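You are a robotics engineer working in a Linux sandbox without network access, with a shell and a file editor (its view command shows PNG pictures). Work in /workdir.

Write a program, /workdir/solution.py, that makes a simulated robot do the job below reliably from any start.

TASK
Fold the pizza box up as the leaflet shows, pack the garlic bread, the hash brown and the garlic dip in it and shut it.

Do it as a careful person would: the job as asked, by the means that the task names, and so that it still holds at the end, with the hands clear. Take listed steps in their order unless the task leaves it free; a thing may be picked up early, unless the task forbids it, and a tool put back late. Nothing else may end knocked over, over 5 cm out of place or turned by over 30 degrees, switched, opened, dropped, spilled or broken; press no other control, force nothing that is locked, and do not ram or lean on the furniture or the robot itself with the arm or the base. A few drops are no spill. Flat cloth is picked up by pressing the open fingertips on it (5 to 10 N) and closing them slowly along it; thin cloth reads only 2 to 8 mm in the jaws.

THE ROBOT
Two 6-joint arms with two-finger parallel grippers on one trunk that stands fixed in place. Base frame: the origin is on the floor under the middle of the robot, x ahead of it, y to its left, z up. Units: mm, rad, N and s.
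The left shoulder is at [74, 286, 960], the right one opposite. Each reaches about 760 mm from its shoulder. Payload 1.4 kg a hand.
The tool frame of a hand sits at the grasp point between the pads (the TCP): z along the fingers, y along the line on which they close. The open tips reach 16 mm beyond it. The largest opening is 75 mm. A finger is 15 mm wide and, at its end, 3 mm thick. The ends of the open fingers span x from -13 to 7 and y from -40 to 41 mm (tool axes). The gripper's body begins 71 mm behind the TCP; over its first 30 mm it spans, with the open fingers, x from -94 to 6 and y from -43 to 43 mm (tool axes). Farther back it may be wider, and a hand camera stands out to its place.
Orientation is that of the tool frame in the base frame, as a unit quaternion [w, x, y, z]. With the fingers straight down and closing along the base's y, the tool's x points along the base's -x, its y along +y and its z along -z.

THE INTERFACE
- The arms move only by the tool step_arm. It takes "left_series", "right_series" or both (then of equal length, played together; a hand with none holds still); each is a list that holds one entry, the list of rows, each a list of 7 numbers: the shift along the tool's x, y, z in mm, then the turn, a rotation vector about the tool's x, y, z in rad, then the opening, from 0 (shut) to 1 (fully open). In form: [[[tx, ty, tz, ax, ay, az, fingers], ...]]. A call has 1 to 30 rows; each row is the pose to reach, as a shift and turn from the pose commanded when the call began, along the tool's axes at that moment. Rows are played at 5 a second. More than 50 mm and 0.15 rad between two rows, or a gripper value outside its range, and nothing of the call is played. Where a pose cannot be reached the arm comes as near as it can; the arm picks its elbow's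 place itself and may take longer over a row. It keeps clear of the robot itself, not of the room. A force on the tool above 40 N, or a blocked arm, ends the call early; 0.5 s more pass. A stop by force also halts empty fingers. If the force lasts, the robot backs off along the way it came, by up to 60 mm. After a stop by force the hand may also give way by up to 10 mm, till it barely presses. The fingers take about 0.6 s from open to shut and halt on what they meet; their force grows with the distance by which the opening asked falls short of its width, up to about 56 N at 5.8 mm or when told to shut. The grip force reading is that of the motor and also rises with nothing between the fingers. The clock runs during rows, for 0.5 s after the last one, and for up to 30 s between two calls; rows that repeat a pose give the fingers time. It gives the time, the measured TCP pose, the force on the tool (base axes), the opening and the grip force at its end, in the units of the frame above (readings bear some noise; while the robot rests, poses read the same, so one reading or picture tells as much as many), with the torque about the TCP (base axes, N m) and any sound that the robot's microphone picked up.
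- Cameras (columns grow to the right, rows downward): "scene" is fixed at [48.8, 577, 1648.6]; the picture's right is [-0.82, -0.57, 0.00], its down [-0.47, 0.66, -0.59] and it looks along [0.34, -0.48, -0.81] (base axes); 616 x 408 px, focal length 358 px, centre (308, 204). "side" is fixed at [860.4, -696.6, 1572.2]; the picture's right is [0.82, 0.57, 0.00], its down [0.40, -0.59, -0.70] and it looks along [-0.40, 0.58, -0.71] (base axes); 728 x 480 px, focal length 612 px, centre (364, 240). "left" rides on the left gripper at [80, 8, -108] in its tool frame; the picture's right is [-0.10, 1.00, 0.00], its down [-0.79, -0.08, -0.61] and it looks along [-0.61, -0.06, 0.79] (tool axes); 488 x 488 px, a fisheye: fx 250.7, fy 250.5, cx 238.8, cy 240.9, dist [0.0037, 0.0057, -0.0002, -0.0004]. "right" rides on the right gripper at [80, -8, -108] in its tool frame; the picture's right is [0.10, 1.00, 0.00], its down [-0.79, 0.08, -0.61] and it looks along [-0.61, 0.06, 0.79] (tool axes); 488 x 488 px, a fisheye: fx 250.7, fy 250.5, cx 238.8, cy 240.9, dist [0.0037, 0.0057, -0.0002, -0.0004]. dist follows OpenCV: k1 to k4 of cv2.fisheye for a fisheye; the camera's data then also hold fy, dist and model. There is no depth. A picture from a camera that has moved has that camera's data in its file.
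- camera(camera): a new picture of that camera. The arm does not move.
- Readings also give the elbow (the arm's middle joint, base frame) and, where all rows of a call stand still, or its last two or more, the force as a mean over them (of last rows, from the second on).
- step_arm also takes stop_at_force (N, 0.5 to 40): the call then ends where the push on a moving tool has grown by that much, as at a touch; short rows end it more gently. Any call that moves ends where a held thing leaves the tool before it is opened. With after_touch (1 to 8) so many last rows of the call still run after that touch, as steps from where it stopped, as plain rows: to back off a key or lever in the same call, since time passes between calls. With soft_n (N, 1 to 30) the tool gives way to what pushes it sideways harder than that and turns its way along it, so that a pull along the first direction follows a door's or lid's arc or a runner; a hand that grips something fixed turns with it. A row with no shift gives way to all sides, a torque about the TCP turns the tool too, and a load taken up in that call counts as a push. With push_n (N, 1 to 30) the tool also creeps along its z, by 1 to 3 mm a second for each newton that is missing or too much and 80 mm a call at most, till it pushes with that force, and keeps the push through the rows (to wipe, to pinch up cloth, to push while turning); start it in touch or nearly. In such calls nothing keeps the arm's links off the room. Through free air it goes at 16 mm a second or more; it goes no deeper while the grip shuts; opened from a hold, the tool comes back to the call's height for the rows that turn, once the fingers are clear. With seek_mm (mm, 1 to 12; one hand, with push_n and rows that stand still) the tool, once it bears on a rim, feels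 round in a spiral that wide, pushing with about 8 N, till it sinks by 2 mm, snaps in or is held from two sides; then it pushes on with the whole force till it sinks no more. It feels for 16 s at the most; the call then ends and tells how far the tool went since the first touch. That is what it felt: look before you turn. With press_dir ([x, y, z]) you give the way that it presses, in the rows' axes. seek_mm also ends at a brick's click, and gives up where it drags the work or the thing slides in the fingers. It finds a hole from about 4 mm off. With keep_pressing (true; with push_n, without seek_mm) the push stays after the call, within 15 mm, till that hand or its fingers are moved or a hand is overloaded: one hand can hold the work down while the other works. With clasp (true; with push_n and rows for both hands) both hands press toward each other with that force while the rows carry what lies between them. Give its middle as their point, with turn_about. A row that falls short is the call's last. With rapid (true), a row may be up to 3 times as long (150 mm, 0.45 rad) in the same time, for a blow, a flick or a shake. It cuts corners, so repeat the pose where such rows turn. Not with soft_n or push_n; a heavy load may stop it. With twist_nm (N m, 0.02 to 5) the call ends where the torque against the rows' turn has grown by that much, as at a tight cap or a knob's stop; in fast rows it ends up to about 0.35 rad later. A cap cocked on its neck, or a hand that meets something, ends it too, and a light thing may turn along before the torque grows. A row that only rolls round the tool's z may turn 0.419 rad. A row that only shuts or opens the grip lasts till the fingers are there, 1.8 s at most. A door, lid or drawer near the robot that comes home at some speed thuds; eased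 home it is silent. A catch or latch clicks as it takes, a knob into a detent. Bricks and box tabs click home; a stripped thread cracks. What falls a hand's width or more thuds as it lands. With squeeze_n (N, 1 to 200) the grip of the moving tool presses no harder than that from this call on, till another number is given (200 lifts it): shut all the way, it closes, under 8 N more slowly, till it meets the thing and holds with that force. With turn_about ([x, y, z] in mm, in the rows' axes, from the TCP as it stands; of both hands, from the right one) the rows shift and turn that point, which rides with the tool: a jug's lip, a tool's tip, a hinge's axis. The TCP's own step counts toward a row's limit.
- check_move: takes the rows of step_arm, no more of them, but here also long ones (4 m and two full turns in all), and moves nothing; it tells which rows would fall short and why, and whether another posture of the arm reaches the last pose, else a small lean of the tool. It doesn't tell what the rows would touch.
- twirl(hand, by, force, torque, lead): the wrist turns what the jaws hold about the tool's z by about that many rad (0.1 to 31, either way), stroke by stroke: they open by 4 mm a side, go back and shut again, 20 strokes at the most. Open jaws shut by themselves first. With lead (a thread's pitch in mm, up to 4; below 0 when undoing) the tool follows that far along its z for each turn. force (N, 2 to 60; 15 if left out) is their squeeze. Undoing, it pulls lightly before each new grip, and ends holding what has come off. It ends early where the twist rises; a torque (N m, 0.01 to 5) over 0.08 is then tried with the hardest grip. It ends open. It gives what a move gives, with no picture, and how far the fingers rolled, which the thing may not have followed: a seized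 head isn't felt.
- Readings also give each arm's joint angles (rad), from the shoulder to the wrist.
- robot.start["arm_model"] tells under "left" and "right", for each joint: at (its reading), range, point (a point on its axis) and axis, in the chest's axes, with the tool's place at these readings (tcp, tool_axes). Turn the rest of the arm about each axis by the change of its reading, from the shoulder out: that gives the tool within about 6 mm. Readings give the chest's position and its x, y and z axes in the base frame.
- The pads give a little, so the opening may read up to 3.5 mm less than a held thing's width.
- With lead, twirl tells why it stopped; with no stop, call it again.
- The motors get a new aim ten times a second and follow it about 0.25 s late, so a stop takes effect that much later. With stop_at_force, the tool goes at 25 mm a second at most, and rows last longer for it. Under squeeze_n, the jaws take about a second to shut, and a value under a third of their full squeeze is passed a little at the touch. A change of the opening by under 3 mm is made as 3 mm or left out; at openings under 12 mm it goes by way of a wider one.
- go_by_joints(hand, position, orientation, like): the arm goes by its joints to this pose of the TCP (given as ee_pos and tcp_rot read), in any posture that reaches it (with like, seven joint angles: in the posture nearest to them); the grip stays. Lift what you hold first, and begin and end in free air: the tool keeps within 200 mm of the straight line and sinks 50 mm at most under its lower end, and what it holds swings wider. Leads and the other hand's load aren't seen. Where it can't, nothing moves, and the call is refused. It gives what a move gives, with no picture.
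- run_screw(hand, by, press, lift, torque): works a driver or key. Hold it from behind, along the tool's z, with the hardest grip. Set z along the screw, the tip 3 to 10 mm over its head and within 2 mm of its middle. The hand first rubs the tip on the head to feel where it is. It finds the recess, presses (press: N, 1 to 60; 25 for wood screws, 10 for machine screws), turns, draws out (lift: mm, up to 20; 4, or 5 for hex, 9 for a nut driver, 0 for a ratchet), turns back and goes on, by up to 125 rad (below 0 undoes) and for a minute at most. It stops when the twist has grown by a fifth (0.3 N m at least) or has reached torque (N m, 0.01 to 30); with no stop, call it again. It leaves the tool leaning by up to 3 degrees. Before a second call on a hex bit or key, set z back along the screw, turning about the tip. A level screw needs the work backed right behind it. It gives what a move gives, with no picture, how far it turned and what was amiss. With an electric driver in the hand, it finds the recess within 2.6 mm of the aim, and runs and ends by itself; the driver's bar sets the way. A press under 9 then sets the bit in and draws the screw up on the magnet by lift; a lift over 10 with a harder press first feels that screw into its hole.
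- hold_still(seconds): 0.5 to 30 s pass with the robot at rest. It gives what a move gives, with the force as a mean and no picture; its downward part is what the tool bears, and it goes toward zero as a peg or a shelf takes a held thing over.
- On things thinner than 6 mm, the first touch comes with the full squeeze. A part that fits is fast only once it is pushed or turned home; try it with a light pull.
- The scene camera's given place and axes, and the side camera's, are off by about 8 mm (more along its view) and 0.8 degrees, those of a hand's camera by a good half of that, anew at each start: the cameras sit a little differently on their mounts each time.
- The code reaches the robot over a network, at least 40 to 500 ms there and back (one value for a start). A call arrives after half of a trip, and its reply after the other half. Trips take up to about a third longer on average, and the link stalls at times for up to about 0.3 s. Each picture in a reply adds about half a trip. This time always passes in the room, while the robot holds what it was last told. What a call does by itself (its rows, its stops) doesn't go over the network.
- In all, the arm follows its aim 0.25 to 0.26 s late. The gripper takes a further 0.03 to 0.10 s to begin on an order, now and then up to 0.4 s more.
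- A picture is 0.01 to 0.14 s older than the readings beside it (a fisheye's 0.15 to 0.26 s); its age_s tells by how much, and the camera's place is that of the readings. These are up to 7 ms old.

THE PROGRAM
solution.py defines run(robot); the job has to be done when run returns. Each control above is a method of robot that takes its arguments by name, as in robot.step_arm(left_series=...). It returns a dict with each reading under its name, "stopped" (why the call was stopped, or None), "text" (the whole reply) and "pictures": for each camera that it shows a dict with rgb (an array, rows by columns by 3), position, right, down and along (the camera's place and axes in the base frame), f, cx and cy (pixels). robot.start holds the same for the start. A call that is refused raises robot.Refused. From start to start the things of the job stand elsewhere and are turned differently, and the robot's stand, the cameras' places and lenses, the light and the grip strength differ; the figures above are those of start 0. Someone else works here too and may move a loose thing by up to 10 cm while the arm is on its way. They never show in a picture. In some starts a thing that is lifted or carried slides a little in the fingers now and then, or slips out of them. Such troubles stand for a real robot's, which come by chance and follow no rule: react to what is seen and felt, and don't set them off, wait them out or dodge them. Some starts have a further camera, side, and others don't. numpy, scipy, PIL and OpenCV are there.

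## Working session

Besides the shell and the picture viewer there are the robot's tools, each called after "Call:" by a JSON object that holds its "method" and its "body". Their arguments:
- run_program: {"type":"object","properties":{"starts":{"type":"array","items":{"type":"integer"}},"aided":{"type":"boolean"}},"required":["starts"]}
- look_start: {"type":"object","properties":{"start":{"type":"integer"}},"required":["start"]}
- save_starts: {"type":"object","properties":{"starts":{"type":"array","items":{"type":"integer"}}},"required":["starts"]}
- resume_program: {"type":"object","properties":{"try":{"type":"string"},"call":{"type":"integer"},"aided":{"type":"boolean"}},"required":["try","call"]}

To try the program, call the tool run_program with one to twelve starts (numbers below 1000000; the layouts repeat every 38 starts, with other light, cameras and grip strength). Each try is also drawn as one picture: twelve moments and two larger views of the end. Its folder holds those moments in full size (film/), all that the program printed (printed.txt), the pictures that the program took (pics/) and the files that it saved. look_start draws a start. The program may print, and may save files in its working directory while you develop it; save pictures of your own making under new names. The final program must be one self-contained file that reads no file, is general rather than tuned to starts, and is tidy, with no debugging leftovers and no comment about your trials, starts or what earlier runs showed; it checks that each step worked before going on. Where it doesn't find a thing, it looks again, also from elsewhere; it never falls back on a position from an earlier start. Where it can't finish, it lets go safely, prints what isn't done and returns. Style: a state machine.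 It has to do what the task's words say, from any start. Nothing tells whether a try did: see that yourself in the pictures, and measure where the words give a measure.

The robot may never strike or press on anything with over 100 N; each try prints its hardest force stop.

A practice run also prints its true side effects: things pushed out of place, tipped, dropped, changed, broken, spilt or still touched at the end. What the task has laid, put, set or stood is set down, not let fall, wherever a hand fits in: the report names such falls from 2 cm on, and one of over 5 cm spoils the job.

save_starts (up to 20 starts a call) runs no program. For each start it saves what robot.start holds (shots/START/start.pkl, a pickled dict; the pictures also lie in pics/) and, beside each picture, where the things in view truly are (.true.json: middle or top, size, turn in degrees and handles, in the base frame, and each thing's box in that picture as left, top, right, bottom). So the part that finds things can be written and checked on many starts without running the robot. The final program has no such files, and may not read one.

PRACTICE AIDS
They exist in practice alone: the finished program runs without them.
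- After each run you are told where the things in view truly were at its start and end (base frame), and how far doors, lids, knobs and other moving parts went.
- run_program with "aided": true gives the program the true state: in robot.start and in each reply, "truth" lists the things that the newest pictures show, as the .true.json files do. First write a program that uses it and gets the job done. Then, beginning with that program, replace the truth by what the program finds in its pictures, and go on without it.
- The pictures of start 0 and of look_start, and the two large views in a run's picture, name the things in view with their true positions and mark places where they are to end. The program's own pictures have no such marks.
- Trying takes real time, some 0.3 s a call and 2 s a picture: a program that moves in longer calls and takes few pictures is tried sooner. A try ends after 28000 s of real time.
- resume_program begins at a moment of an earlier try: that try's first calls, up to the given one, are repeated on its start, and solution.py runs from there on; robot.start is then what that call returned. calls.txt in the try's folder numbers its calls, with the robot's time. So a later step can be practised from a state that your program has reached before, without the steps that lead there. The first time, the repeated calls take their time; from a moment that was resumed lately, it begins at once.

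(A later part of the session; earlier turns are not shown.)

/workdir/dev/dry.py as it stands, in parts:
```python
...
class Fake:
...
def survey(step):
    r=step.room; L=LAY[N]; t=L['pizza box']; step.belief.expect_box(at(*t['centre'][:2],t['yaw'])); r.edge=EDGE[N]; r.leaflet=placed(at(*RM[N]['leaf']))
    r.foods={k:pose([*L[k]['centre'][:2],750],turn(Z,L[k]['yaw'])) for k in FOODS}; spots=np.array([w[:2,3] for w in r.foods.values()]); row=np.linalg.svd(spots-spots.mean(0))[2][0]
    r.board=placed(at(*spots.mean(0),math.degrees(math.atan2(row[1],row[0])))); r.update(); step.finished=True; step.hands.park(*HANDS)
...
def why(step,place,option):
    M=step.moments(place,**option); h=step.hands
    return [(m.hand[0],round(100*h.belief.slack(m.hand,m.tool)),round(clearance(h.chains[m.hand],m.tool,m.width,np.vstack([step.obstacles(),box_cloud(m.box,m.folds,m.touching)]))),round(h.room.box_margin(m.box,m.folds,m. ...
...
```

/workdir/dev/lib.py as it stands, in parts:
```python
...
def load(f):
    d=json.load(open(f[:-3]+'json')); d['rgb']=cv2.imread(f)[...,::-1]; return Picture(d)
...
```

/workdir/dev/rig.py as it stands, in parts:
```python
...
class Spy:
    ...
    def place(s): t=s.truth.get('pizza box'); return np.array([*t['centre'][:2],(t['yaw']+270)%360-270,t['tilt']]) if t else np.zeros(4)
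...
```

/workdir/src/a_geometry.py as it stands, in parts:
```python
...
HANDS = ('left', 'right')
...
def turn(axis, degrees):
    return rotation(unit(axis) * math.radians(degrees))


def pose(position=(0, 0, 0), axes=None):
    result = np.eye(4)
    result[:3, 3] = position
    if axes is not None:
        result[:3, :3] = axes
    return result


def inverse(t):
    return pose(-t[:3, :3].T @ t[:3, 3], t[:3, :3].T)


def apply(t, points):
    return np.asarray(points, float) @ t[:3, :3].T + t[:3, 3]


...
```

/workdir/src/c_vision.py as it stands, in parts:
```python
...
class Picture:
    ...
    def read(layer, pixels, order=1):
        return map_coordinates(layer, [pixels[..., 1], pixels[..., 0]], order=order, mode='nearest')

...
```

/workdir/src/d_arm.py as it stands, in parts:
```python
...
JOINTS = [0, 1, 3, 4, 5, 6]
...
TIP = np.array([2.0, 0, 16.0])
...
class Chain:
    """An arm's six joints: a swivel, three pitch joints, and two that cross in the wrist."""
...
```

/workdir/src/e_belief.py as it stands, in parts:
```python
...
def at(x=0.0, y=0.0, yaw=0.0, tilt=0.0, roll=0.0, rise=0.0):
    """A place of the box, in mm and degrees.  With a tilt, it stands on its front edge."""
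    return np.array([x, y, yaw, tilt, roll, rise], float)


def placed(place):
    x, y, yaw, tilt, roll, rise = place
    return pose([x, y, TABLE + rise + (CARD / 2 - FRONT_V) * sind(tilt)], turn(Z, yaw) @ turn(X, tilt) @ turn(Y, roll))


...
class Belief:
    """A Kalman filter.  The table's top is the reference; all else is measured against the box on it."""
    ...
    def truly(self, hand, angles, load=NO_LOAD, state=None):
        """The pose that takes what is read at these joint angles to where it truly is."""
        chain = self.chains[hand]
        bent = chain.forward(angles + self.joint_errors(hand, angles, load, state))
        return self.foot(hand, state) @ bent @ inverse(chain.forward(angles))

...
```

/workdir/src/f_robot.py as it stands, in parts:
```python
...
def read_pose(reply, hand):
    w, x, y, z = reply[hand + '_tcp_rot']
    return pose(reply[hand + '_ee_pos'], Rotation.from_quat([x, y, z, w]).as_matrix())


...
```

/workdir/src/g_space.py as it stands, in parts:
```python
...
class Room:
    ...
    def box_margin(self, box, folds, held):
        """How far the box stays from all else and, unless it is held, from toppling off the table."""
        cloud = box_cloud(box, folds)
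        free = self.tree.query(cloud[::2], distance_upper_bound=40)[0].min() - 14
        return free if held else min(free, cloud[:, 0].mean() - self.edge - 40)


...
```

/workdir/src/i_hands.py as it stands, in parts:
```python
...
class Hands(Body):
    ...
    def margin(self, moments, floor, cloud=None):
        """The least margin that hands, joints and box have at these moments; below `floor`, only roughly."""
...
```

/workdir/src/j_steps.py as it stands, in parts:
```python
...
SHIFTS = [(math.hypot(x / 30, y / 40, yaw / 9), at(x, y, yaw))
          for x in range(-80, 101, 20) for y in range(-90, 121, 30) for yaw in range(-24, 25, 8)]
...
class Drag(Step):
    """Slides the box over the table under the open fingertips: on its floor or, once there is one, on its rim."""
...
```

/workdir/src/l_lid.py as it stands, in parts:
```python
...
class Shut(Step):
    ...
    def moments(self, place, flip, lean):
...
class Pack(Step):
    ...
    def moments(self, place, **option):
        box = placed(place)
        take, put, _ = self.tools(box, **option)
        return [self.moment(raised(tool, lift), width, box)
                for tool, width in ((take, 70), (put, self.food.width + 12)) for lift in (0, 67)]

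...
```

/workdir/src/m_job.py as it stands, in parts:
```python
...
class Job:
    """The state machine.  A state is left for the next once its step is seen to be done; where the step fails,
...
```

```bash
cd /workdir && cat dev/lib.py; cat src/c_*.py
```

```text
import glob,json,pickle,sys,time
for f in sorted(glob.glob('/workdir/src/*.py')): exec(compile(open(f).read(),f,'exec'))
np.set_printoptions(suppress=True,precision=1,linewidth=200)
def load(f):
    d=json.load(open(f[:-3]+'json')); d['rgb']=cv2.imread(f)[...,::-1]; return Picture(d)
def overlay(pic,eye,folds,s=2,gain=1.0,extra=None):
    I=cv2.resize((255*(pic.rgb[...,::-1]/255)**(1/gain)).astype(np.uint8),None,fx=s,fy=s,interpolation=cv2.INTER_CUBIC)
    L=Lines(pic,eye,folds)
    for p,k in zip(L.pixels,L.kinds): cv2.circle(I,tuple(int(v) for v in ((p+.5)*s-.5)*8),8,[(0,0,255),(0,255,0),(255,0,0)][k],-1,cv2.LINE_AA,3)
    for c in cv2.findContours(cv2.resize(pic.usable,None,fx=s,fy=s),cv2.RETR_LIST,cv2.CHAIN_APPROX_NONE)[0]: cv2.polylines(I,[c],True,(0,255,255),1)
    return I
def grid(ims,cols):
    w=max(i.shape[1] for i in ims);h=max(i.shape[0] for i in ims); M=np.zeros((h*((len(ims)+cols-1)//cols),w*cols,3),np.uint8)
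    for k,i in enumerate(ims): M[(k//cols)*h:(k//cols)*h+i.shape[0],(k%cols)*w:(k%cols)*w+i.shape[1]]=i
    return M
def topview(pic,eye,u0,v0,w,h,s,z=3):
    u,v=np.meshgrid(np.arange(int(w*s))/s+u0,np.arange(int(h*s))/s+v0)
    q=pic.project(apply(inverse(eye),np.stack([u,v,0*u+z],-1))).astype(np.float32)
    return cv2.remap(pic.rgb[...,::-1].copy(),q[...,0],q[...,1],cv2.INTER_CUBIC),pic.sees(q)
exec(open('/workdir/dev/rig.py').read())
def true_box(truth):
    """box pose averaged over the flat panels' centres"""
    t={x['name']:x for x in truth}; b=t['pizza box']
    return pose([*b['centre'][:2],740],turn(Z,b['yaw']))


# --------------------------------------------------------------------------
# Pictures
# --------------------------------------------------------------------------

class Picture:
    """A picture with its lens; `eye` is the camera's pose (x right, y down, z along)."""

    def __init__(self, data, camera=None, angles=None):
        self.camera, self.angles = camera, angles
        self.rgb = np.asarray(data['rgb'], np.float32)
        axes = np.column_stack([data['right'], data['down'], data['along']])
        self.eye = pose(data['position'], Rotation.from_matrix(axes).as_matrix())
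        self.focal = np.array([data['f'], data.get('fy', data['f'])])
        self.centre = np.array([data['cx'], data['cy']])
        self.dist = data['dist'] if data.get('model') == 'fisheye' else None
        smooth = gaussian_filter(self.rgb, (0.6, 0.6, 0))
        red, blue = smooth[..., 0], smooth[..., 2]
        self.warmth = (red - blue) / (red + blue + 25)
        self.grey = smooth.mean(2) + 12
        self.light = np.log(self.grey)
        self.usable = np.zeros(self.light.shape, np.uint8)
        self.usable[4:-4, 4:-4] = 1
        if self.dist is not None:
            rows, columns = np.indices(self.usable.shape)
            self.usable[np.hypot(columns - self.centre[0], rows - self.centre[1]) > 1.06 * self.focal[0]] = 0

    def project(self, points):
        """Pixels of points given in the camera's frame."""
        side, depth = points[..., :2], points[..., 2:]
        if self.dist is None:
            return self.centre + self.focal * side / np.maximum(depth, 1e-3)
        radius = np.linalg.norm(side, axis=-1, keepdims=True) + 1e-9
        angle = np.minimum(np.arctan2(radius, depth), 1.7)
        bent = angle * (1 + sum(k * angle ** (2 * i + 2) for i, k in enumerate(self.dist)))
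        return self.centre + self.focal * side * bent / radius

    def rays(self, pixels):
        """Unit directions, in the camera's frame, of pixels."""
        side = (np.asarray(pixels, float) - self.centre) / self.focal
        bent = np.linalg.norm(side, axis=-1, keepdims=True) + 1e-9
        if self.dist is None:
            angle = np.arctan(bent)
        else:
            angle = bent
            for _ in range(5):
                angle = bent / (1 + sum(k * angle ** (2 * i + 2) for i, k in enumerate(self.dist)))
        return np.concatenate([side / bent * np.sin(angle), np.cos(angle)], -1)

    @staticmethod
    def read(layer, pixels, order=1):
        return map_coordinates(layer, [pixels[..., 1], pixels[..., 0]], order=order, mode='nearest')

    def sees(self, pixels):
        return self.read(self.usable, pixels, 0) > 0

    def hide(self, hulls):
        """Marks convex bodies, given in the camera's frame, as covering the picture."""
        cover = np.zeros_like(self.usable)
        for hull in hulls:
            share = np.linspace(0, 1, 5)[:, None, None, None]
            lines = self.project(hull[:, None] * share + hull[None] * (1 - share)).reshape(-1, 2)
            cv2.fillConvexPoly(cover, cv2.convexHull(np.clip(lines, -2000, 2000).astype(np.int32)), 1)
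        self.usable[cv2.dilate(cover, np.ones((11, 11), np.uint8)) > 0] = 0


OUTLINE, OVERLAP, SCORE = 0, 1, 2
LINE_WEIGHTS = np.array([1.0, 0.5, 0.4])


def mark_places(folds, chosen, faces):
    """Where the marks lie on these faces of the folded box, and their panels' axes.  Creases are mitred."""
    panels = MARK_PANEL[chosen]
    frames = np.array(list(panel_poses(folds).values()))[panels]
    mitres = np.tan(np.radians([min(folds.get(name, 0), 130) for name in PANELS]) / 2)[panels] * MARK_FACE[chosen]
    places = MARK_PLACE[chosen] + CARD / 2 * (faces[:, None] * Z - mitres[:, None] * MARK_OUT[chosen])
    return np.einsum('nij,nj->ni', frames[:, :3, :3], places) + frames[:, :3, 3], frames[:, :3, :3]


class Lines:
    """The box's lines as a picture should show them, from the camera pose `eye` in the box's frame.

    An OUTLINE has card on its inner side only, an OVERLAP on both, a SCORE is an unfolded crease.
    """

    def __init__(self, picture, eye, folds):
        poses, every, source = panel_poses(folds), np.arange(len(MARK_PANEL)), eye[:3, 3]
        middle, axes = mark_places(folds, every, 0 * every)
        along, out = (np.einsum('nij,nj->ni', axes, way) for way in (MARK_ALONG, MARK_OUT))
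        sight, up, cut = unit(middle - source), axes[:, :, 2], MARK_FACE == 0
        aside = unit(np.cross(along, sight))
        aside *= np.sign((aside * out).sum(1))[:, None]
        faces = np.where(cut, np.sign((up * aside).sum(1)), MARK_FACE)
        places = mark_places(folds, every, faces)[0]
        hits = first_hits(poses, source, places + 0.4 * np.where(cut[:, None], aside, unit(places - middle)))
        hits[MARK_PANEL[cut], every[cut]] = np.inf
        inner, outer, far = (np.isfinite(first_hits(poses, source, places + k * aside).min(0)) for k in (-2, 2, 5))
        aside[outer & ~inner] *= -1
        flat = ~cut & (np.array([abs(folds.get(name, 0)) for name in PANELS])[MARK_PANEL] < 20)
        kinds = np.where(inner != outer, OUTLINE, np.where(flat, SCORE, OVERLAP))
        into = inverse(eye)
        pixels = picture.project(apply(into, places))
        tangents = picture.project(apply(into, places + along)) - pixels
        normals = unit(tangents)[:, ::-1] * [1, -1]
        normals *= np.sign((normals * (picture.project(apply(into, places + aside)) - pixels)).sum(1))[:, None]
        keep = ((hits.min(0) > 1) & picture.sees(pixels) & (np.linalg.norm(tangents, axis=1) > 0.15) & (outer == far)
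                & (inner | outer | cut) & ((kinds != SCORE) | (np.abs((up * sight).sum(1)) > 0.25)))
        self.chosen, self.faces, self.kinds = every[keep], faces[keep], kinds[keep]
        self.pixels, self.normals = pixels[keep], normals[keep]

    def evidence(self, picture, reach):
        """How much each line shows (0 to 1) when moved along its normal, and those shifts in pixels."""
        shifts = np.arange(-reach - 3, reach + 3.01, 0.5)
        tangents = self.normals[:, ::-1] * [1, -1]
        grid = (self.pixels[:, None, None] + shifts[None, :, None, None] * self.normals[:, None, None]
                + np.array([-2., 0, 2])[None, None, :, None] * tangents[:, None, None])
        warmth, grey = (picture.read(layer, grid).mean(2) for layer in (picture.warmth, picture.grey))
        level = uniform_filter1d(grey, 21, axis=1)[:, 6:-6]
        step = np.abs(grey[:, 4:-8] - grey[:, 8:-4]) / level / 0.10
        tint = np.maximum(warmth[:, 4:-8] - warmth[:, 8:-4], 0) / 0.07
        outline = np.hypot(tint, 0.5 * step) * np.interp(warmth[:, :-12] - warmth[:, 12:], [0, 0.08], [0.15, 1])
        score = (np.minimum(grey[:, :-12], grey[:, 12:]) - grey[:, 6:-6]) / level / 0.04
        by_card, beyond = (side > picture.card_warmth - 0.1 for side in (warmth[:, :-12], warmth[:, 12:]))
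        kinds = self.kinds[:, None]
        value = by_card * np.where(kinds == OUTLINE, outline, np.where(kinds == OVERLAP, step, score) * beyond)
        value = np.maximum(value, 0) * picture.sees(grid[:, 6:-6, 1])
        return value / (1 + value), shifts[6:-6]

    def match(self, picture, reach):
        """How far along its normal each line is found, and its weight (0 if it is not)."""
        value, shifts = self.evidence(picture, reach)
        best = (value * (1 - 0.35 * (shifts / reach) ** 2)).argmax(1).clip(1, len(shifts) - 2)
        rows = np.arange(len(best))
        sharp = value / (1 - value)
        before, peak, after = (sharp[rows, best + k] for k in (-1, 0, 1))
        fine = 0.25 * (after - before) / np.maximum(2 * peak - before - after, 1e-6)
        found = (peak > 0.45) & (peak >= np.maximum(before, after))
        return shifts[best] + fine.clip(-0.5, 0.5), found * LINE_WEIGHTS[self.kinds]


def card_warmth(picture, eye, folds):
    """The card's colour in this picture, from where the box should lie."""
    poses = panel_poses(folds)
    spots = np.vstack([apply(poses[name], np.c_[0.8 * panel.hull + 0.2 * panel.middle, np.zeros(len(panel.hull))])
                       for name, panel in PANELS.items()] +
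                      [[(u, v, CARD) for u in range(-80, 81, 20) for v in range(-80, 81, 20)]])
    pixels = picture.project(apply(inverse(eye), spots))
    pixels = pixels[picture.sees(pixels)]
    return np.percentile(picture.read(picture.warmth, pixels), 70) if len(pixels) else 0.2


def shifted(eye, change, pivot):
    """The pose moved by three shifts (mm) and three turns (degrees) round the pivot."""
    return pose(change[:3]) @ about(pivot, rotation(np.radians(change[3:6]))) @ eye


def shift_between(eye, moved, pivot):
    move = moved @ inverse(eye)
    return np.r_[apply(move, pivot) - pivot, np.degrees(rotation_vector(move[:3, :3]))]


class Fit:
    """The camera's pose in the box's frame, and the folds, fitted to a picture.

    `spread` is the covariance of the guess, as `shifted` round the camera counts it; `doubts` are those
    of the folds.  Which lines show depends on the folds, so the fit is begun from several guesses.
    """

    ATTEMPTS = 5

    def __init__(self, picture, eye, spread, folds, doubts):
        self.picture, self.guess, self.given = picture, eye, folds
        self.prior = block_diag(spread, np.diag([doubts[name] ** 2 for name in folds]))
        self.root, self.chance = np.linalg.cholesky(self.prior), np.random.default_rng(0)
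        self.change, self.covariance = np.zeros(len(self.prior)), self.prior
        self.score, self.shown, self.found = -np.inf, np.zeros(len(PANELS)), np.zeros(len(PANELS))
        for attempt in range(self.ATTEMPTS):
            self.settle(self.root @ self.chance.normal(size=len(self.root)) if attempt % 2 else self.change)
        self.eye, self.folds = self.state(self.change)
        self.doubts = dict(zip(folds, np.sqrt(np.diag(self.covariance))[6:]))
        self.count, self.share = self.found.sum(), self.found.sum() / max(self.shown.sum(), 1)

    def state(self, change):
        folds = {name: angle + delta for (name, angle), delta in zip(self.given.items(), change[6:])}
        return shifted(self.guess, change, self.guess[:3, 3]), folds

    def offsets(self, lines, change):
        eye, folds = self.state(change)
        places = mark_places(folds, lines.chosen, lines.faces)[0]
        return ((self.picture.project(apply(inverse(eye), places)) - lines.pixels) * lines.normals).sum(1)

    def settle(self, change):
        """Fits from this change on, and keeps the result if it is the best so far."""
        for reach in (None, 4, 2.5, 2):
            lines = Lines(self.picture, *self.state(change))
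            if len(lines.pixels) < 8:
                return
            slopes = np.array([self.offsets(lines, change + 0.01 * e) / 0.01 for e in np.eye(len(change))]).T
            if reach is None:
                change = self.search(lines, slopes, change)
            else:
                change, covariance, agreement = self.refine(lines, slopes, change, reach)
        weights = LINE_WEIGHTS[lines.kinds]
        score = (agreement - 0.3) @ weights - 0.7 * np.square(np.linalg.solve(self.root, change)).sum()
        if score > self.score:
            self.score, self.change, self.covariance = score, change, covariance
            self.shown, self.found = (np.bincount(MARK_PANEL[lines.chosen], part, len(PANELS))
                                      for part in (weights, weights * agreement))

    def search(self, lines, slopes, change):
        """Tries many changes, ever closer round those that lay most lines on the picture's."""
        origin, slopes = slopes @ change, slopes @ self.root
        reach = int(np.clip(np.percentile(3 * np.linalg.norm(slopes, axis=1) + np.abs(origin), 85), 5, 60))
        value, shifts = lines.evidence(self.picture, reach)
        value = np.maximum(value - 0.15, 0) * LINE_WEIGHTS[lines.kinds][:, None]
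        value[:, [0, -1]] = 0
        tries = self.chance.normal(size=(3000, len(change))) * 1.2
        for blur in reach / np.array([7, 9, 12, 16, 24, 40, 60]):
            wide = gaussian_filter(maximum_filter1d(value, 1 + 2 * round(blur), axis=1), (0, blur + 1))
            index = np.rint((tries @ slopes.T - origin - shifts[0]) * 2).astype(int).clip(0, len(shifts) - 1)
            total = wide[np.arange(len(wide)), index].sum(1) - 0.15 * (tries ** 2).sum(1)
            best = tries[np.argsort(-total)[:50]]
            mixed = best[self.chance.integers(50, size=(3, 1200))]
            tries = np.vstack([best, mixed[0] + self.chance.uniform(0.1, 0.7, (1200, 1)) * (mixed[1] - mixed[2])])
        return self.root @ best[0]

    def refine(self, lines, slopes, change, reach):
        """Robust least squares: the new change, its covariance, and how well each line agrees (0 to 1)."""
        found, weight = lines.match(self.picture, reach)
        stiffness, step = np.linalg.inv(self.prior), np.zeros(len(change))
        for width in (reach, reach / 2, reach / 3, reach / 4, reach / 4):
            trust = weight / (1 + ((slopes @ step - found) / max(width, 0.8)) ** 2) ** 2
            information = slopes.T @ (slopes * trust[:, None]) + stiffness
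            step = np.linalg.solve(information, slopes.T @ (trust * found) - stiffness @ change)
        return change + step, np.linalg.inv(information), (weight > 0) / (1 + (slopes @ step - found) ** 4)
```

```bash
cd /workdir && cat > dev/tip.py <<'E'
"""tip.py run_start from to : believed fingertip (middle) in the believed box frame, and ordered one"""
exec(open('/workdir/dev/lib.py').read())
r,s=sys.argv[1].split('_'); a,b=int(sys.argv[2]),int(sys.argv[3])
D=pickle.load(open((glob.glob(f'/workdir/runs/{r}_start{s}/log.pkl') or glob.glob(f'/workdir/runs/{r}*/log.pkl'))[0],'rb'))
ch={k:Chain(D['model'][k],np.array([0,0,960.])) for k in HANDS}; B=Belief(ch)
for e in D['log']:
    if a<=e['n']<=b and e['name']!='camera':
        L=[l for l in D['looks'] if l['n']>e['n']]; P=[l for l in D['looks'] if l['n']<e['n']][-1]
        B.state=(L[0] if L else P)['state'].copy(); R=e['reply']; T=e['true']['pizza box']; out=[]
        box=placed(at(*(np.r_[T['centre'][:2],T['yaw']]+P['err'])))
        for h in HANDS:
            if h+'_series' in e['kw'] or e['name']=='hold_still':
                ang=np.array(R[h+'_joint angles'])[JOINTS]; load=np.r_[R[h+'_force'],R[h+'_moment']]
                t=inverse(box)@B.truly(h,ang,load)@read_pose(R,h); t0=inverse(box)@B.truly(h,ang)@read_pose(R,h)
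                out+=[h,apply(t,TIP),'unloaded',apply(t0,TIP),'z',np.round(t[:3,2],2).tolist(),'w%.1f'%R[h+'_gripper_width'],box[:3,:3].T@load[:3]]
        print(e['n'],*out)
E
python3 dev/tip.py 067_9 252 262; python3 dev/tip.py 067_15 230 240; dev/lg 066_35 "shut"; python3 dev/calls.py 066_35 225 260 back,lid,flap | tail -18
```

```text
252 right [ -1.5 -94.2 109.2] unloaded [ -0.6 -93.8 109.4] z [-0.0, 0.48, -0.88] w30.2 [-1.6 -0.8 -0.1]
254 right [  -0.1 -107.    51.7] unloaded [  -0.5 -110.6   47.4] z [-0.0, 0.48, -0.88] w0.0 [ 0.6 -1.1 16.1]
255 left [-33.2 343.8 102.8] unloaded [-33.5 343.5 102.8] z [0.38, -0.4, -0.83] w0.0 [ 0.8  0.3 -0.1]
256 left [-36.7   1.1  97.9] unloaded [-36.8   1.2  97.6] z [0.35, -0.54, -0.76] w0.0 [-0.1  1.1  2.1]
257 right [  -1.  -113.7   47.9] unloaded [  -0.1 -114.8   45.8] z [-0.01, 0.31, -0.95] w8.1 [-0.7 -2.4 10.9]
258 left [-36.1  -3.   75.6] unloaded [-36.7  -2.6  74.6] z [0.35, -0.53, -0.77] w0.0 [-1.2  3.6  8.7]
259 right [   4.1 -167.4  122.3] unloaded [   3.4 -167.7  122.2] z [0.0, 0.34, -0.94] w8.1 [1.2 0.5 0.1]
260 left [-36.1  -0.1  60. ] unloaded [-37.7   1.4  58.1] z [0.36, -0.53, -0.77] w0.0 [ 1.9 -1.1  7.2]
261 left [-35.9   0.2  59.8] unloaded [-37.8   1.6  57.8] z [0.36, -0.53, -0.77] w0.0 [ 2.5 -0.7  7.5] right [   0.5 -160.5  122.5] unloaded [   0.2 -161.2  122.3] z [0.0, 0.34, -0.94] w8.1 [0.4 1.5 0. ]
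262 left [-39.2   5.2 147.7] unloaded [-39.2   5.5 147.6] z [0.35, -0.53, -0.77] w0.0 [ 0.3 -0.9 -0.5]
230 right [  0.4 -90.7 108.3] unloaded [  0.9 -90.2 108.5] z [0.0, 0.49, -0.87] w30.2 [-0.9 -1.   0. ]
232 right [  -0.1 -100.7   54.8] unloaded [  -0.2 -104.7   49.7] z [-0.01, 0.51, -0.86] w0.0 [ 0.7 -5.2 23. ]
233 left [-34.6 353.2  97.4] unloaded [-34.7 353.1  97.4] z [0.38, -0.39, -0.84] w0.0 [0.1 0.2 0.3]
234 left [-33.2  -2.1  96.3] unloaded [-33.4  -1.7  95.9] z [0.35, -0.53, -0.77] w0.0 [ 0.2 -0.4  1.1]
235 right [ -0.3 -97.7  54.9] unloaded [   0.2 -100.    51.6] z [-0.01, 0.36, -0.93] w7.4 [ 0.1 -3.3 17.3]
236 left [-34.   -1.5  73.2] unloaded [-33.6  -1.   72.8] z [0.35, -0.53, -0.77] w0.0 [-1.2  0.2  2.4]
237 right [   1.1 -165.1  121.1] unloaded [   0.3 -166.   120.8] z [0.01, 0.36, -0.93] w7.9 [1.1 1.7 0.1]
238 left [-35.8   2.7  50.8] unloaded [-36.3   3.9  49.8] z [0.35, -0.49, -0.8] w0.0 [ 0.2 -1.1  4.3]
239 left [-35.2   3.2  50.8] unloaded [-36.3   3.9  49.8] z [0.35, -0.49, -0.8] w0.0 [0.8 0.6 5.6] right [   0.2 -167.   120.6] unloaded [   0.3 -166.9  120.7] z [0.01, 0.36, -0.93] w7.9 [-0.2  0.5 -0.9]
240 left [-35.5   2.2 143.2] unloaded [-35.3   2.  143.4] z [0.36, -0.51, -0.78] w0.0 [-0.4  0.4 -0.6]
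== shut the lid #1 @232 t=731
   plan Shut -1 24  m10
   look @235 right ok 0.62 185 [-0.6 -3.7 -0.1] inner 87/92
   -> s-=90 s+=89 fe-=90 fe+=90 be-=89 be+=82 front=89 top=87 inner=92 back=88 lid=94 flap=85 w-=92 w+=92 box 385 171 -12 0
END t=776 s-=90 s+=89 fe-=90 fe+=90 be-=89 be+=89 front=89 top=87 inner=92 back=88 lid=94 flap=85 w-=92 w+=92 box 385 171 -12 0 [45.1  4.5 13. ] [-40.7  37.4  12. ] [-40.9 -38.3  17. ]
231 t731 step_arm  right 13 [338. 141. 828.] w75.0 [-0.9 -1.9 -0.1] back=26 lid=8 flap=76 box 385 171 741 -12.0 0 
232 t0 camera right back=26 lid=8 flap=76 box 385 171 741 -12.0 0 
233 t736 step_arm  right 19 [ 251. -393.  996.] w75.0 [ 0.8 -0.6  0.6] back=26 lid=8 flap=76 box 385 171 741 -12.0 0 
234 t740 step_arm  right 15 [364.  74. 867.] w29.7 [-0.6 -1.8  1. ] back=26 lid=8 flap=76 box 385 171 741 -12.0 0 
235 t0 camera right back=26 lid=8 flap=76 box 385 171 741 -12.0 0 
236 t744 step_arm  right 9 [361.  61. 807.] w0.0 [-1.3 -0.9 16.5] back=26 lid=8 flap=76 box 385 171 741 -12.0 0 
237 t747 step_arm  left 9 [424. 526. 871.] w0.0 [ 0.4 -0.5  0.9] back=26 lid=8 flap=76 box 385 171 741 -12.0 0 
238 t752 step_arm  left 20 [350. 189. 846.] w0.0 [ 0.2 -0.2  1.5] back=90 lid=70 flap=76 box 385 171 741 -12.0 0 
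239 t753 step_arm  right 5 [362.  68. 809.] w7.3 [-1.7 -2.5 16.5] back=90 lid=70 flap=94 box 385 171 741 -12.0 0 
240 t755 step_arm  left 6 [350. 188. 823.] w0.0 [0.8 0.9 5. ] back=89 lid=83 flap=106 box 385 171 741 -12.0 0 
241 t757 step_arm  right 5 [351.   6. 878.] w8.1 [ 0.7  0.9 -1. ] back=87 lid=86 flap=90 box 385 171 741 -12.0 0 
242 t758 step_arm  left 4 [350. 192. 804.] w0.0 [-0.3  0.6 12. ] back=88 lid=94 flap=86 box 385 171 741 -12.0 0 
243 t765 hold_still  back=88 lid=94 flap=86 box 385 171 741 -12.0 0 
244 t767 step_arm  left 5 [349. 189. 898.] w0.0 [ 0.   0.3 -0.1] back=88 lid=94 flap=85 box 385 171 741 -12.0 0 
245 t0 camera left back=88 lid=94 flap=85 box 385 171 741 -12.0 0 
246 t774 step_arm  right 13 [ 253. -393.  996.] w74.5 [ 0.4 -0.8 -0.2] back=88 lid=94 flap=85 box 385 171 741 -12.0 0 
247 t776 step_arm  left 9 [254. 493. 999.] w74.5 [-0.4  0.5 -1.1] back=88 lid=94 flap=85 box 385 171 741 -12.0 0 
248 t0 camera scene back=88 lid=94 flap=85 box 385 171 741 -12.0 0 
```

```bash
cd /workdir && ls runs/067_start9/pics/*.png | wc -l; grep -c camera runs/067_start9/calls.txt; ls -l --time-style=full-iso runs/067_start9/ runs/067_start15 | cut -c30-; python3 dev/calls.py 067_15 146 161 front,top,inner; python3 dev/tip.py 067_15 146 161;  python3 dev/calls.py 067_9 153 165 front,top,inner; python3 dev/tip.py 067_9 153 165
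```

```text
93
89


845 1970-01-01 00:00:00.000000000 +0000 calls.txt
096 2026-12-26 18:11:12.623797696 +0000 film
808 1970-01-01 00:00:00.000000000 +0000 film.png
666 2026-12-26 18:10:28.647799670 +0000 log.pkl
888 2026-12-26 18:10:28.611799672 +0000 log.txt
096 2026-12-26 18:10:28.574829450 +0000 pics
246 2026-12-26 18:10:15.615800256 +0000 printed.txt
979 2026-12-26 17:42:46.008578946 +0000 solution.py



287 1970-01-01 00:00:00.000000000 +0000 calls.txt
096 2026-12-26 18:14:57.347787603 +0000 film
193 1970-01-01 00:00:00.000000000 +0000 film.png
623 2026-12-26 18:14:24.883789061 +0000 log.pkl
312 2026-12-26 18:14:24.851789063 +0000 log.txt
288 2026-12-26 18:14:24.815456665 +0000 pics
 82 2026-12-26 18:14:01.051790132 +0000 printed.txt
979 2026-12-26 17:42:45.810554626 +0000 solution.py
146 t448 step_arm  right 10 [334.  79. 778.] w21.1 [0.2 2.8 5.7] front=89 top=98 inner=61 box 367 170 741 -12.0 0 
147 t451 step_arm  right 7 [335.  83. 780.] w16.3 [-0.1 -2.4  3.3] front=90 top=80 inner=85 box 368 172 741 -11.0 0 
148 t454 step_arm  right 7 [337.  81. 781.] w8.4 [ 0.2 -1.8  1.6] front=90 top=70 inner=110 box 370 174 741 -11.0 0 
149 t457 step_arm  right 9 [338.  79. 765.] w9.4 [-0.5 -0.2 15.2] front=90 top=84 inner=97 box 370 173 741 -11.0 0 
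150 t458 step_arm  right 5 [338.  78. 762.] w24.2 [0.2 0.  1.6] front=89 top=83 inner=96 box 370 174 741 -11.0 0 STOP
151 t460 step_arm  right 7 [337.  77. 818.] w54.2 [-0.2 -0.8 -0.4] front=89 top=83 inner=96 box 370 174 741 -11.0 0 
152 t462 step_arm  left 7 [281. 245. 841.] w31.9 [ 0.4 -0.4 -0.2] front=89 top=83 inner=96 box 370 174 741 -11.0 0 
153 t466 step_arm  right 16 [ 246. -402.  994.] w74.9 [0.7 0.  0.9] front=89 top=83 inner=96 box 370 174 741 -11.0 0 
154 t471 step_arm  left 17 [348.  73. 905.] w74.9 [-1.9  0.4 -0.8] front=89 top=83 inner=96 box 370 174 741 -11.0 0 
155 t0 camera left front=89 top=83 inner=96 box 370 174 741 -11.0 0 
156 t477 step_arm  left 10 [355.  72. 874.] w74.9 [-0.9  0.4  0.8] front=89 top=83 inner=96 box 370 174 741 -11.0 0 
157 t0 camera left front=89 top=83 inner=96 box 370 174 741 -11.0 0 
158 t481 step_arm  left 10 [350.  69. 807.] w74.9 [-1.   1.8 16. ] front=89 top=86 inner=93 box 370 174 741 -11.0 0 
159 t485 hold_still  front=89 top=87 inner=92 box 370 174 741 -11.0 0 
160 t487 step_arm  left 5 [354.  71. 873.] w74.9 [0.7 0.2 0.3] front=89 top=87 inner=92 box 370 174 741 -11.0 0 
161 t0 camera left front=89 top=87 inner=92 box 370 174 741 -11.0 0 
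146 right [-14.8 -99.9  22.2] unloaded [ -14.3 -102.9   20.9] z [-0.02, -0.03, -1.0] w21.1 [-0.4  2.8  5.7]
147 right [-16.1 -98.8  22.9] unloaded [-15.8 -99.8  22.1] z [-0.01, 0.02, -1.0] w16.3 [ 0.4 -2.4  3.3]
148 right [ -15.9 -104.7   23.4] unloaded [ -15.7 -103.5   23.2] z [-0.01, 0.0, -1.0] w8.4 [ 0.5 -1.7  1.6]
149 right [ -14.7 -103.7   10.2] unloaded [ -13.8 -104.7    7.5] z [0.01, -0.0, -1.0] w9.4 [-0.5 -0.3 15.2]
150 right [ -12.9 -107.1    5. ] unloaded [ -12.9 -107.2    4.7] z [0.01, -0.02, -1.0] w24.2 [0.2 0.  1.6]
151 right [ -14.  -108.1   60. ] unloaded [ -14.  -107.5   60.1] z [0.03, -0.03, -1.0] w54.2 [-0.  -0.8 -0.4]
152 left [-100.8   49.4   84.7] unloaded [-101.1   49.4   84.7] z [-0.01, -0.02, -1.0] w31.9 [ 0.5 -0.3 -0.2]
153 right [ -10.5 -589.9  241.2] unloaded [ -10.9 -589.8  241.2] z [0.0, -0.01, -1.0] w74.9 [0.7 0.1 0.9]
154 left [  -1.6 -101.2  147.8] unloaded [  -0.4 -101.4  148.1] z [0.23, -0.15, -0.96] w74.9 [-1.9  0.  -0.8]
156 left [  2.4 -96.4 118.2] unloaded [  3.  -96.6 118.2] z [0.0, -0.17, -0.99] w74.9 [-1.   0.2  0.8]
158 left [  1.  -99.2  53.1] unloaded [ -0.7 -99.7  51.4] z [-0.01, -0.16, -0.99] w74.9 [-1.3  1.6 16. ]
159 left [  0.1 -99.2  52.7] unloaded [ -0.5 -99.8  51.1] z [-0.01, -0.16, -0.99] w74.9 [-2.7  1.5 15.6] right [ -18.9 -587.9  240.9] unloaded [ -19.5 -587.8  241. ] z [0.0, -0.01, -1.0] w74.9 [ 0.8 -0.2 -0.9]
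160 left [  3.1 -97.  117. ] unloaded [  2.6 -97.1 116.9] z [0.0, -0.16, -0.99] w74.9 [0.7 0.3 0.3]
153 t517 step_arm  right 3 [357.  81. 778.] w18.5 [2.5 6.  5.2] front=89 top=83 inner=82 box 377 184 741 -5.0 0 
154 t520 step_arm  right 7 [358.  84. 776.] w8.4 [2.3 1.  1.8] front=90 top=70 inner=111 box 378 186 742 -5.0 0 
155 t523 step_arm  right 9 [359.  83. 762.] w9.2 [-1.  -0.3 14.2] front=90 top=83 inner=98 box 378 186 741 -5.0 0 
156 t525 step_arm  right 5 [357.  80. 834.] w24.1 [ 0.9  0.1 -0.5] front=90 top=82 inner=97 box 378 186 741 -5.0 0 
157 t527 step_arm  left 5 [282. 247. 854.] w36.1 [-0.3 -0.4  0.2] front=90 top=82 inner=97 box 378 184 741 -5.0 0 
158 t0 camera right front=90 top=82 inner=97 box 378 184 741 -5.0 0 
159 t534 step_arm  right 17 [ 254. -397. 1010.] w75.0 [ 0.2  0.6 -0.1] front=90 top=82 inner=97 box 378 184 741 -5.0 0 
160 t540 step_arm  left 25 [369.  82. 877.] w75.0 [-1.7  0.5 -0.2] front=90 top=82 inner=97 box 378 184 741 -5.0 0 
161 t0 camera left front=90 top=82 inner=97 box 378 184 741 -5.0 0 
162 t545 step_arm  left 10 [365.  78. 807.] w74.8 [-0.8 -0.3 14.5] front=90 top=84 inner=95 box 378 184 741 -5.0 0 
163 t549 hold_still  front=90 top=84 inner=95 box 378 184 741 -5.0 0 
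164 t550 step_arm  left 5 [368.  81. 876.] w75.0 [-0.5 -0.6 -1.3] front=89 top=84 inner=95 box 378 184 741 -5.0 0 
165 t0 camera left front=89 top=84 inner=95 box 378 184 741 -5.0 0 
153 right [ -10.8 -101.    20.8] unloaded [ -11.9 -105.7   19.6] z [-0.0, -0.04, -1.0] w18.5 [2.  6.2 5.2]
154 right [ -12.1 -103.5   18.7] unloaded [ -12.7 -104.6   18.2] z [-0.0, -0.01, -1.0] w8.4 [2.2 1.2 1.8]
155 right [ -11.7 -105.3    7.1] unloaded [ -10.6 -106.     4.4] z [0.0, -0.01, -1.0] w9.2 [-1.  -0.4 14.2]
156 right [ -12.2 -107.9   75.8] unloaded [ -12.9 -108.    75.9] z [0.0, -0.02, -1.0] w24.1 [ 0.9  0.2 -0.5]
157 left [-102.5   52.7   95.7] unloaded [-102.3   53.    95.7] z [-0.01, -0.03, -1.0] w36.1 [-0.3 -0.4  0.2]
159 right [ -81.4 -590.1  253.3] unloaded [ -81.6 -590.4  253.3] z [0.0, -0.02, -1.0] w75.0 [ 0.2  0.6 -0.1]
160 left [ -0.5 -99.4 120.9] unloaded [  0.5 -99.8 121. ] z [0.0, -0.17, -0.99] w75.0 [-1.7  0.4 -0.2]
162 left [  -2.5 -103.2   53.4] unloaded [  -4.2 -102.5   51.7] z [-0.01, -0.18, -0.98] w74.8 [-0.8 -0.4 14.5]
163 left [  -3.3 -103.2   53.1] unloaded [  -4.2 -102.6   51.7] z [-0.01, -0.18, -0.98] w74.8 [-1.7 -0.5 13.1] right [ -79.7 -590.   253.3] unloaded [ -79.7 -589.6  253.3] z [0.0, -0.02, -1.0] w75.0 [-0.2 -0.8 -0.6]
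164 left [  -1.6 -100.5  119.9] unloaded [  -1.3 -100.2  120.1] z [0.0, -0.17, -0.99] w75.0 [-0.5 -0.6 -1.3]
```

```bash
cd /workdir && dev/lg 067_9 survey "crease the" | cut -c1-150; grep "^==" runs/067_start15/log.txt | head -14; python3 - <<'E'
import pickle,numpy as np
for r in ('067_start9','067_start15'):
    D=pickle.load(open(f'/workdir/runs/{r}/log.pkl','rb')); ts=[float(l.split()[1]) for l in open(f'/workdir/runs/{r}/calls.txt')]
    rows=hold=0;n=0;cam=0
    for e,t0,t1 in zip(D['log'],[0]+ts,ts):
        if e['name']=='step_arm': k=[v for q,v in e['kw'].items() if 'series' in q][0][0]; rows+=len(k); n+=1
        if e['name']=='hold_still': hold+=e['kw']['seconds']
        cam+=e['name']=='camera'
    print(r,ts[-1],'rows',rows*.2,'calls',n,'x0.5',n*.5,'hold',hold,'cams',cam)
E
```

```text
== survey #1 @0 t=0
   ->  box 438 237 33 0
   room 255.0 [654. 222.  -4.] [ 449.3 -156.2   72. ] [-1.7  1. ] [-1.  1.] [-1.3  1.3]
== lift the near ear #1 @30 t=64
   plan LiftEar 1  m10
   width ear 61.3 [-0.7 -0.9 15.9] off [-0.6 -5.8 -1.4]  box 439 236 34 0
   -> fe-=18 box 435 244 33 0
== start the near side #1 @37 t=88
   plan StartSide -1 64 (-60, 0) at [380. 330.   0.   0.] m10
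   plan StartSide -1 60 (-30, 0)  m8
   width side- 41.4 [-0.3 -0.2 -0.5] off [ 0.5 -0.9 -0.3] fe-=18 box 375 330 6 0
   width side- 41.4 [ 3.   0.3 10.2] off [ 3.2 -3.7 -3.7] s-=56 fe-=14 box 355 328 6 0
   -> s-=30 fe-=16 box 381 328 5 0
== lift the far ear #1 @48 t=123
   plan LiftEar 1  m10
   width ear 66.9 [-3.   0.3 17.4] off [ 2.2 -3.7 -1.2] s-=30 fe-=16 box 381 328 5 0
   -> s-=30 fe-=16 fe+=18 box 380 332 5 0
== start the far side #1 @54 t=143
   plan StartSide 1 64 (10, 0)  m10
   width side+ 41.4 [-0.3  0.2  1.9] off [ 2.8 -0.3 -1. ] s-=30 fe-=16 fe+=18 box 381 331 5 0
   width side+ 41.4 [-2.8 -0.5  8.4] off [ 3.6 -1.2 -1.8] s-=30 s+=63 fe-=16 fe+=12 box 387 334 5 0
   -> s-=30 s+=34 fe-=16 fe+=14 box 345 332 3 0
== fold the far side #1 @61 t=167
   plan FoldSide 1 40 153 (80, 30)  m9
   width side+ 2.2 [-1.6  0.2  1. ] off [-1.1  6.7 -0.3] s-=30 s+=72 fe-=16 fe+=15 box 340 332 3 3
   width side+ 2.2 [-0.6 -0.7  2.8] off [0.7 1.3 0.5] s-=30 s+=150 fe-=16 fe+=-38 be+=-38 box 414 358 5 1
   -> s-=30 s+=90 fe-=16 fe+=-16 be+=-19 box 421 333 3 0
== fold the near side #1 @70 t=205
   plan FoldSide 1 36 136 (-55, 0)  m10
   width side- 2.5 [ 1.2 -0.5 -0.1] off [-0.2  8.8 -1.2] s-=61 s+=89 fe-=16 fe+=-16 be+=-19 box 433 333 4 1
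   width side- 2.0 [-0.9 -0.3  0.2] off [ 2.   2.5 -2.7] s-=134 s+=89 fe+=-16 be+=-19 box 372 332 4 1
   -> s-=79 s+=89 fe-=9 fe+=-16 be+=-19 box 394 293 0 0
== fold the far front ear #1 @79 t=238
   plan FoldEar 1 150  m10
   width front ear+ 2.2 [ 1.3  0.2 -0.1] off [-1.5  0.   0.9] s-=79 s+=89 fe-=9 fe+=8 be+=-19 box 394 292 0 0
   width front ear+ 2.2 [-1.5 -1.2  6.3] off [ 1.  -7.   1.5] s-=79 s+=87 fe-=9 fe+=145 be+=-19 box 392 296 -3 0
   -> s-=79 s+=88 fe-=9 fe+=86 be+=-19 box 392 296 -3 0
== fold the near front ear #1 @86 t=269
   plan FoldEar 1 150  m10
   width front ear- 2.0 [-1.4  0.3 -0.1] off [ 1.9 -1.9 -1.2] s-=84 s+=88 fe-=9 fe+=86 be+=-19 box 391 296 -3 0
   width front ear- 2.2 [-0.1 -1.   7.2] off [-1.  -2.1 -0.1] s-=90 s+=88 fe-=148 fe+=86 be+=-19 box 391 296 -2 0
   -> s-=79 s+=88 fe-=88 fe+=86 be+=-19 box 391 296 -2 0
== fold the far back ear #1 @93 t=297
   plan FoldEar -1 140  m10
   width back ear+ 2.0 [-1.4 -0.1 -0.1] off [ 1.1 -1.6  1.2] s-=79 s+=87 fe-=88 fe+=86 be+=6 box 396 293 1 0
   width back ear+ 2.5 [-0.1  0.1  4.9] off [-2.3  1.6  2.5] s-=79 s+=90 fe-=88 fe+=86 be+=137 box 396 294 1 0
   -> s-=79 s+=88 fe-=88 fe+=86 be+=80 box 395 293 1 0
== fold the near back ear #1 @100 t=321
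   plan FoldEar -1 140  m10
   width back ear- 2.0 [-0.2 -0.7  0.5] off [ 0.8  0.6 -0.5] s-=84 s+=88 fe-=88 fe+=86 be-=7 be+=80 box 395 292 0 0
   width back ear- 2.2 [0.2 0.8 6.6] off [-2.   4.9  1.7] s-=90 s+=88 fe-=88 fe+=86 be-=138 be+=80 box 396 294 -1 0
   -> s-=79 s+=88 fe-=88 fe+=86 be-=80 be+=80 box 398 293 -1 0
== raise the front wall #1 @107 t=346
   plan RaiseFront 1 1 -65 at [365. 275.   0.   0.] m10 8s
   plan RaiseFront 1 1 -65  m10
   width side wall 2.0 [0.3 1.  1.1] off [ 0.9  0.8 -0.1] s-=84 s+=88 fe-=88 fe+=86 be-=80 be+=79 box 367 277 -1 0
   width front 2.5 [-0.8 -1.1  1.5] off [ 1.2 -0.3  0.7] s-=79 s+=88 fe-=88 fe+=86 be-=80 be+=79 front=15 top=2 back=3 box 374 277 -1 17
   width front 2.5 [0.1 1.  0.9] off [-3.5  4.4  0. ] s-=79 s+=87 fe-=88 fe+=89 be-=80 be+=79 front=81 top=2 box 373 282 -1 0
   -> s-=79 s+=87 fe-=88 fe+=86 be-=80 be+=79 front=44 box 372 280 -1 0
== survey #1 @0 t=0
== lift the near ear #1 @30 t=63
== start the near side #1 @41 t=100
== lift the far ear #1 @48 t=121
== start the far side #1 @58 t=151
== fold the far side #1 @65 t=173
== fold the near side #1 @74 t=211
== fold the far front ear #1 @83 t=242
== fold the near front ear #1 @90 t=272
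== fold the far back ear #1 @97 t=299
== fold the near back ear #1 @108 t=332
== raise the front wall #1 @115 t=356
== crease the rim #1 @129 t=391
== roll the front wall over #1 @137 t=421
067_start9 884.1 rows 377.40000000000003 calls 161 x0.5 80.5 hold 99.5 cams 89
067_start15 756.4 rows 353.6 calls 149 x0.5 74.5 hold 99.5 cams 79
```

```bash
cd /workdir && cat > dev/food.py <<'E'
exec(open('/workdir/dev/lib.py').read())
r,s=sys.argv[1].split('_'); a,b=int(sys.argv[2]),int(sys.argv[3])
D=pickle.load(open((glob.glob(f'/workdir/runs/{r}_start{s}/log.pkl') or glob.glob(f'/workdir/runs/{r}*/log.pkl'))[0],'rb'))
ch={k:Chain(D['model'][k],np.array([0,0,960.])) for k in HANDS}; B=Belief(ch)
for e in D['log']:
    if a<=e['n']<=b and e['name']=='step_arm' and e['state'].startswith('pack') and 'right_series' in e['kw']:
        L=[l for l in D['looks'] if l['n']>e['n']]; B.state=L[0]['state'].copy(); R=e['reply']; h='right'; f=e['true'][e['state'][9:]]
        t=B.truly(h,np.array(R[h+'_joint angles'])[JOINTS])@read_pose(R,h); F=pose(f['centre'],turn(Z,f['yaw']))
        print(e['n'],e['state'][9:],f['centre'],f['yaw'],f.get('tilt'),'tip',apply(t,TIP),'in food',apply(inverse(F)@t,TIP),'w%.1f'%R[h+'_gripper_width'],np.array(R[h+'_force']))
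E
python3 dev/food.py 067_9 228 250; python3 dev/food.py 067_15 206 228
```

```text
230 garlic bread [419.0, -239.0, 760.0] 163.0 0 tip [ 421.8 -242.   821.1] in food [-3.6  2.1 61.1] w74.8 [-0.1 -0.1  0. ]
232 garlic bread [418.0, -242.0, 760.0] 163.0 1 tip [ 430.8 -245.9  761.3] in food [-13.4   0.    1.3] w40.9 [ 1.1  1.5 -0.8]
233 garlic bread [429.0, 154.0, 812.0] -101.0 1 tip [430.4 161.6 809.7] in food [-7.7 -0.1 -2.3] w40.3 [-2.4 -2.5 -0.6]
235 garlic bread [428.0, 154.0, 753.0] -101.0 0 tip [426.2 161.2 810.2] in food [-6.7 -3.2 57.2] w75.0 [ 1.9  0.2 -1.2]
237 hash brown [461.0, -159.0, 759.0] 153.0 0 tip [ 463.3 -161.1  820.6] in food [-3.   0.9 61.6] w75.0 [0.8 0.3 0.8]
239 hash brown [459.0, -160.0, 759.0] 151.0 0 tip [ 474.7 -166.8  760.6] in food [-17.1  -1.6   1.6] w47.0 [-1.6 -0.6  0.9]
240 hash brown [347.0, 200.0, 810.0] -97.0 2 tip [348.4 212.8 809.5] in food [-12.9  -0.2  -0.5] w47.3 [ 0.6 -0.2 -0.1]
242 hash brown [349.0, 198.0, 752.0] -97.0 0 tip [349.9 209.  808.9] in food [-11.   -0.5  56.9] w75.0 [0.4 1.4 0.3]
244 garlic dip [472.0, -74.0, 764.0] 171.0 0 tip [473.1 -75.9 817.2] in food [-1.4  1.7 53.2] w75.0 [ 1.4 -0.4 -0.4]
246 garlic dip [473.0, -75.0, 764.0] 171.0 0 tip [476.  -75.2 757.5] in food [-3.  -0.3 -6.5] w51.8 [0.  0.1 0. ]
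247 garlic dip [336.0, 130.0, 818.0] -168.0 1 tip [337.5 127.9 811. ] in food [-1.   2.4 -7. ] w51.8 [-1.5 -1.3 -0.4]
249 garlic dip [337.0, 132.0, 757.0] -169.0 0 tip [338.7 131.1 810.2] in food [-1.4  1.2 53.2] w75.0 [-0.3 -0.5 -1.4]
208 garlic bread [358.0, -179.0, 760.0] 38.0 0 tip [ 358.8 -177.7  812.8] in food [ 1.5  0.5 52.8] w74.9 [-0.9  1.3  0.1]
210 garlic bread [358.0, -180.0, 760.0] 37.0 0 tip [ 360.6 -178.7  754.8] in food [ 2.9 -0.5 -5.2] w45.8 [-0.2 -0.5  0.1]
211 garlic bread [418.0, 123.0, 817.0] 74.0 0 tip [415.2 125.3 808.9] in food [ 1.5  3.3 -8.1] w40.3 [-1.5 -0.9 -0.7]
213 garlic bread [418.0, 123.0, 753.0] 75.0 0 tip [415.8 125.5 811.4] in food [ 1.9  2.8 58.4] w74.9 [ 0.2  0.2 -0.2]
215 hash brown [399.0, -260.0, 759.0] 28.0 0 tip [ 400.9 -259.7  816.3] in food [ 1.8 -0.6 57.3] w74.9 [ 1.1  0.7 -0.1]
217 hash brown [398.0, -259.0, 759.0] 29.0 0 tip [ 399.2 -258.9  755.3] in food [ 1.  -0.5 -3.7] w46.8 [ 0.4 -0.5 -0.2]
218 hash brown [351.0, 182.0, 815.0] 74.0 0 tip [347.1 182.2 809.9] in food [-0.9  3.9 -5.1] w46.8 [ 2.3  3.9 -1.6]
220 hash brown [349.0, 181.0, 752.0] 74.0 0 tip [344.2 182.5 811.3] in food [ 0.1  5.  59.3] w74.9 [ 1.7  1.9 -1. ]
222 garlic dip [462.0, -318.0, 764.0] 46.0 0 tip [ 461.  -312.2  813.7] in food [ 3.4  4.8 49.7] w74.9 [ 1.   0.2 -0.4]
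224 garlic dip [462.0, -315.0, 764.0] 46.0 0 tip [ 466.4 -316.4  754.4] in food [ 2.  -4.1 -9.6] w51.1 [-0.2 -0.1  0.7]
225 garlic dip [325.0, 99.0, 820.0] 122.0 1 tip [323.  102.6 809.7] in food [  4.1  -0.3 -10.3] w51.1 [-0.6 -1.6  0.4]
227 garlic dip [326.0, 100.0, 757.0] 122.0 0 tip [323.3 103.9 810. ] in food [ 4.8  0.2 53. ] w74.9 [ 0.   0.4 -1.1]
```

```bash
cd /workdir && cat dev/sub.py; cat > /tmp/l22.py <<'E'
import sys; sys.argv=['x']
exec(open('/workdir/dev/dry.py').read().split("if __name__")[0])
N=22; OUT=[]; MOVES=[0]; V=True; fake=Fake(N); job=Job(fake); survey(job.steps['survey']); st=job.steps['lift the near ear']; h=job.hands
print('place',st.belief.place(), 'margin',h.room.box_margin(st.belief.box(),st.belief.folds,False))
for o in st.options: print(o,why(st,st.belief.place(),o[1]))
good=[]
for c,sh in sorted(SHIFTS,key=lambda s:s[0]):
    p=st.station+sh
    m=max(h.margin(st.moments(p,**o),2) for _,o in st.options)
    if m>2: good.append(p)
print(len(good),good[:6])
for p in good[:4]:
    d=Drag(h,p); o=max(d.options,key=lambda o:h.margin(d.moments(st.belief.place(),**o[1]),-99))[1]; print(p,o,why(d,st.belief.place(),o))
E
python3 /tmp/l22.py
```

```text
def sub(f,a,b):
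    import glob; f=glob.glob(f'/workdir/src/{f}*.py')[0] if '/' not in f else f
    s=open(f).read(); assert s.count(a)==1,(f,s.count(a),a); open(f,'w').write(s.replace(a,b))
place [367. 164.   0.   0.   0.   0.] margin -8.539044995896662
(0, {'flip': 1}) [('l', 30, -12, -9, 81), ('l', 55, -8, -9, 81), ('l', 91, -14, -9, 81), ('l', 78, 40, -9, 81)]
(0, {'flip': -1}) [('l', -18, -14, -9, 81), ('l', -9, -8, -9, 81), ('l', 2, -10, -9, 81), ('l', 0, -2, -9, 81)]
0 []
```

```bash
cd /workdir && cat >> /tmp/l22.py <<'E'
for x in (350,365,380):
  for y in (200,260,330,400,450,500):
    for yaw in (0,9,18):
        p=at(x,y,yaw); r=[(round(h.margin(st.moments(p,**o),-99))) for _,o in st.options]
        w=np.array([a[1:] for a in why(st,p,{'flip':1})]).min(0)
        if max(r)>-6: print(p[:3],r,w)
E
python3 /tmp/l22.py | tail -n +5; git -C /workdir status 2>/dev/null | head -1; diff <(cat old/src_066/*.py) <(cat src/*.py) | head
```

```text
(no output)
```

Call:
{"method": "look_start", "body": {"start": 22}}

```text
t: 0.0
left_ee_pos: [317.4, 102.3, 952.7]
left_tcp_rot: [-0.001, 0.002, 1.0, -0.002]
left_force: [-0.3, -0.8, 0.5]
left_moment: [0.01, -0.02, 0.0]
left_gripper_width: 75.1
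left_gripper_force: 0.1
left_joint angles: [0.579, 0.344, 0.0, 1.529, 1.269, 1.567, 0.576]
left_elbow: [150.9, 239.9, 1208.9]
right_ee_pos: [245.0, -476.9, 999.6]
right_tcp_rot: [-0.003, -0.004, 1.0, -0.003]
right_force: [-0.3, -0.6, -0.3]
right_moment: [0.0, 0.0, 0.02]
right_gripper_width: 75.1
right_gripper_force: 0.0
right_joint angles: [-0.654, 0.066, 0.0, 1.679, 1.396, 1.578, -0.661]
right_elbow: [90.0, -323.1, 1223.0]
chest position: [0.0, 0.1, 959.8]
chest axes: [[1.0, 0.0, 0.0], [0.0, 1.0, 0.0], [0.0, 0.0, 1.0]]
pictures: runs/068_start22/pics/000_scene.png, runs/068_start22/pics/000_right.png, runs/068_start22/pics/000_left.png, runs/068_start22/pics/000_side.png
```

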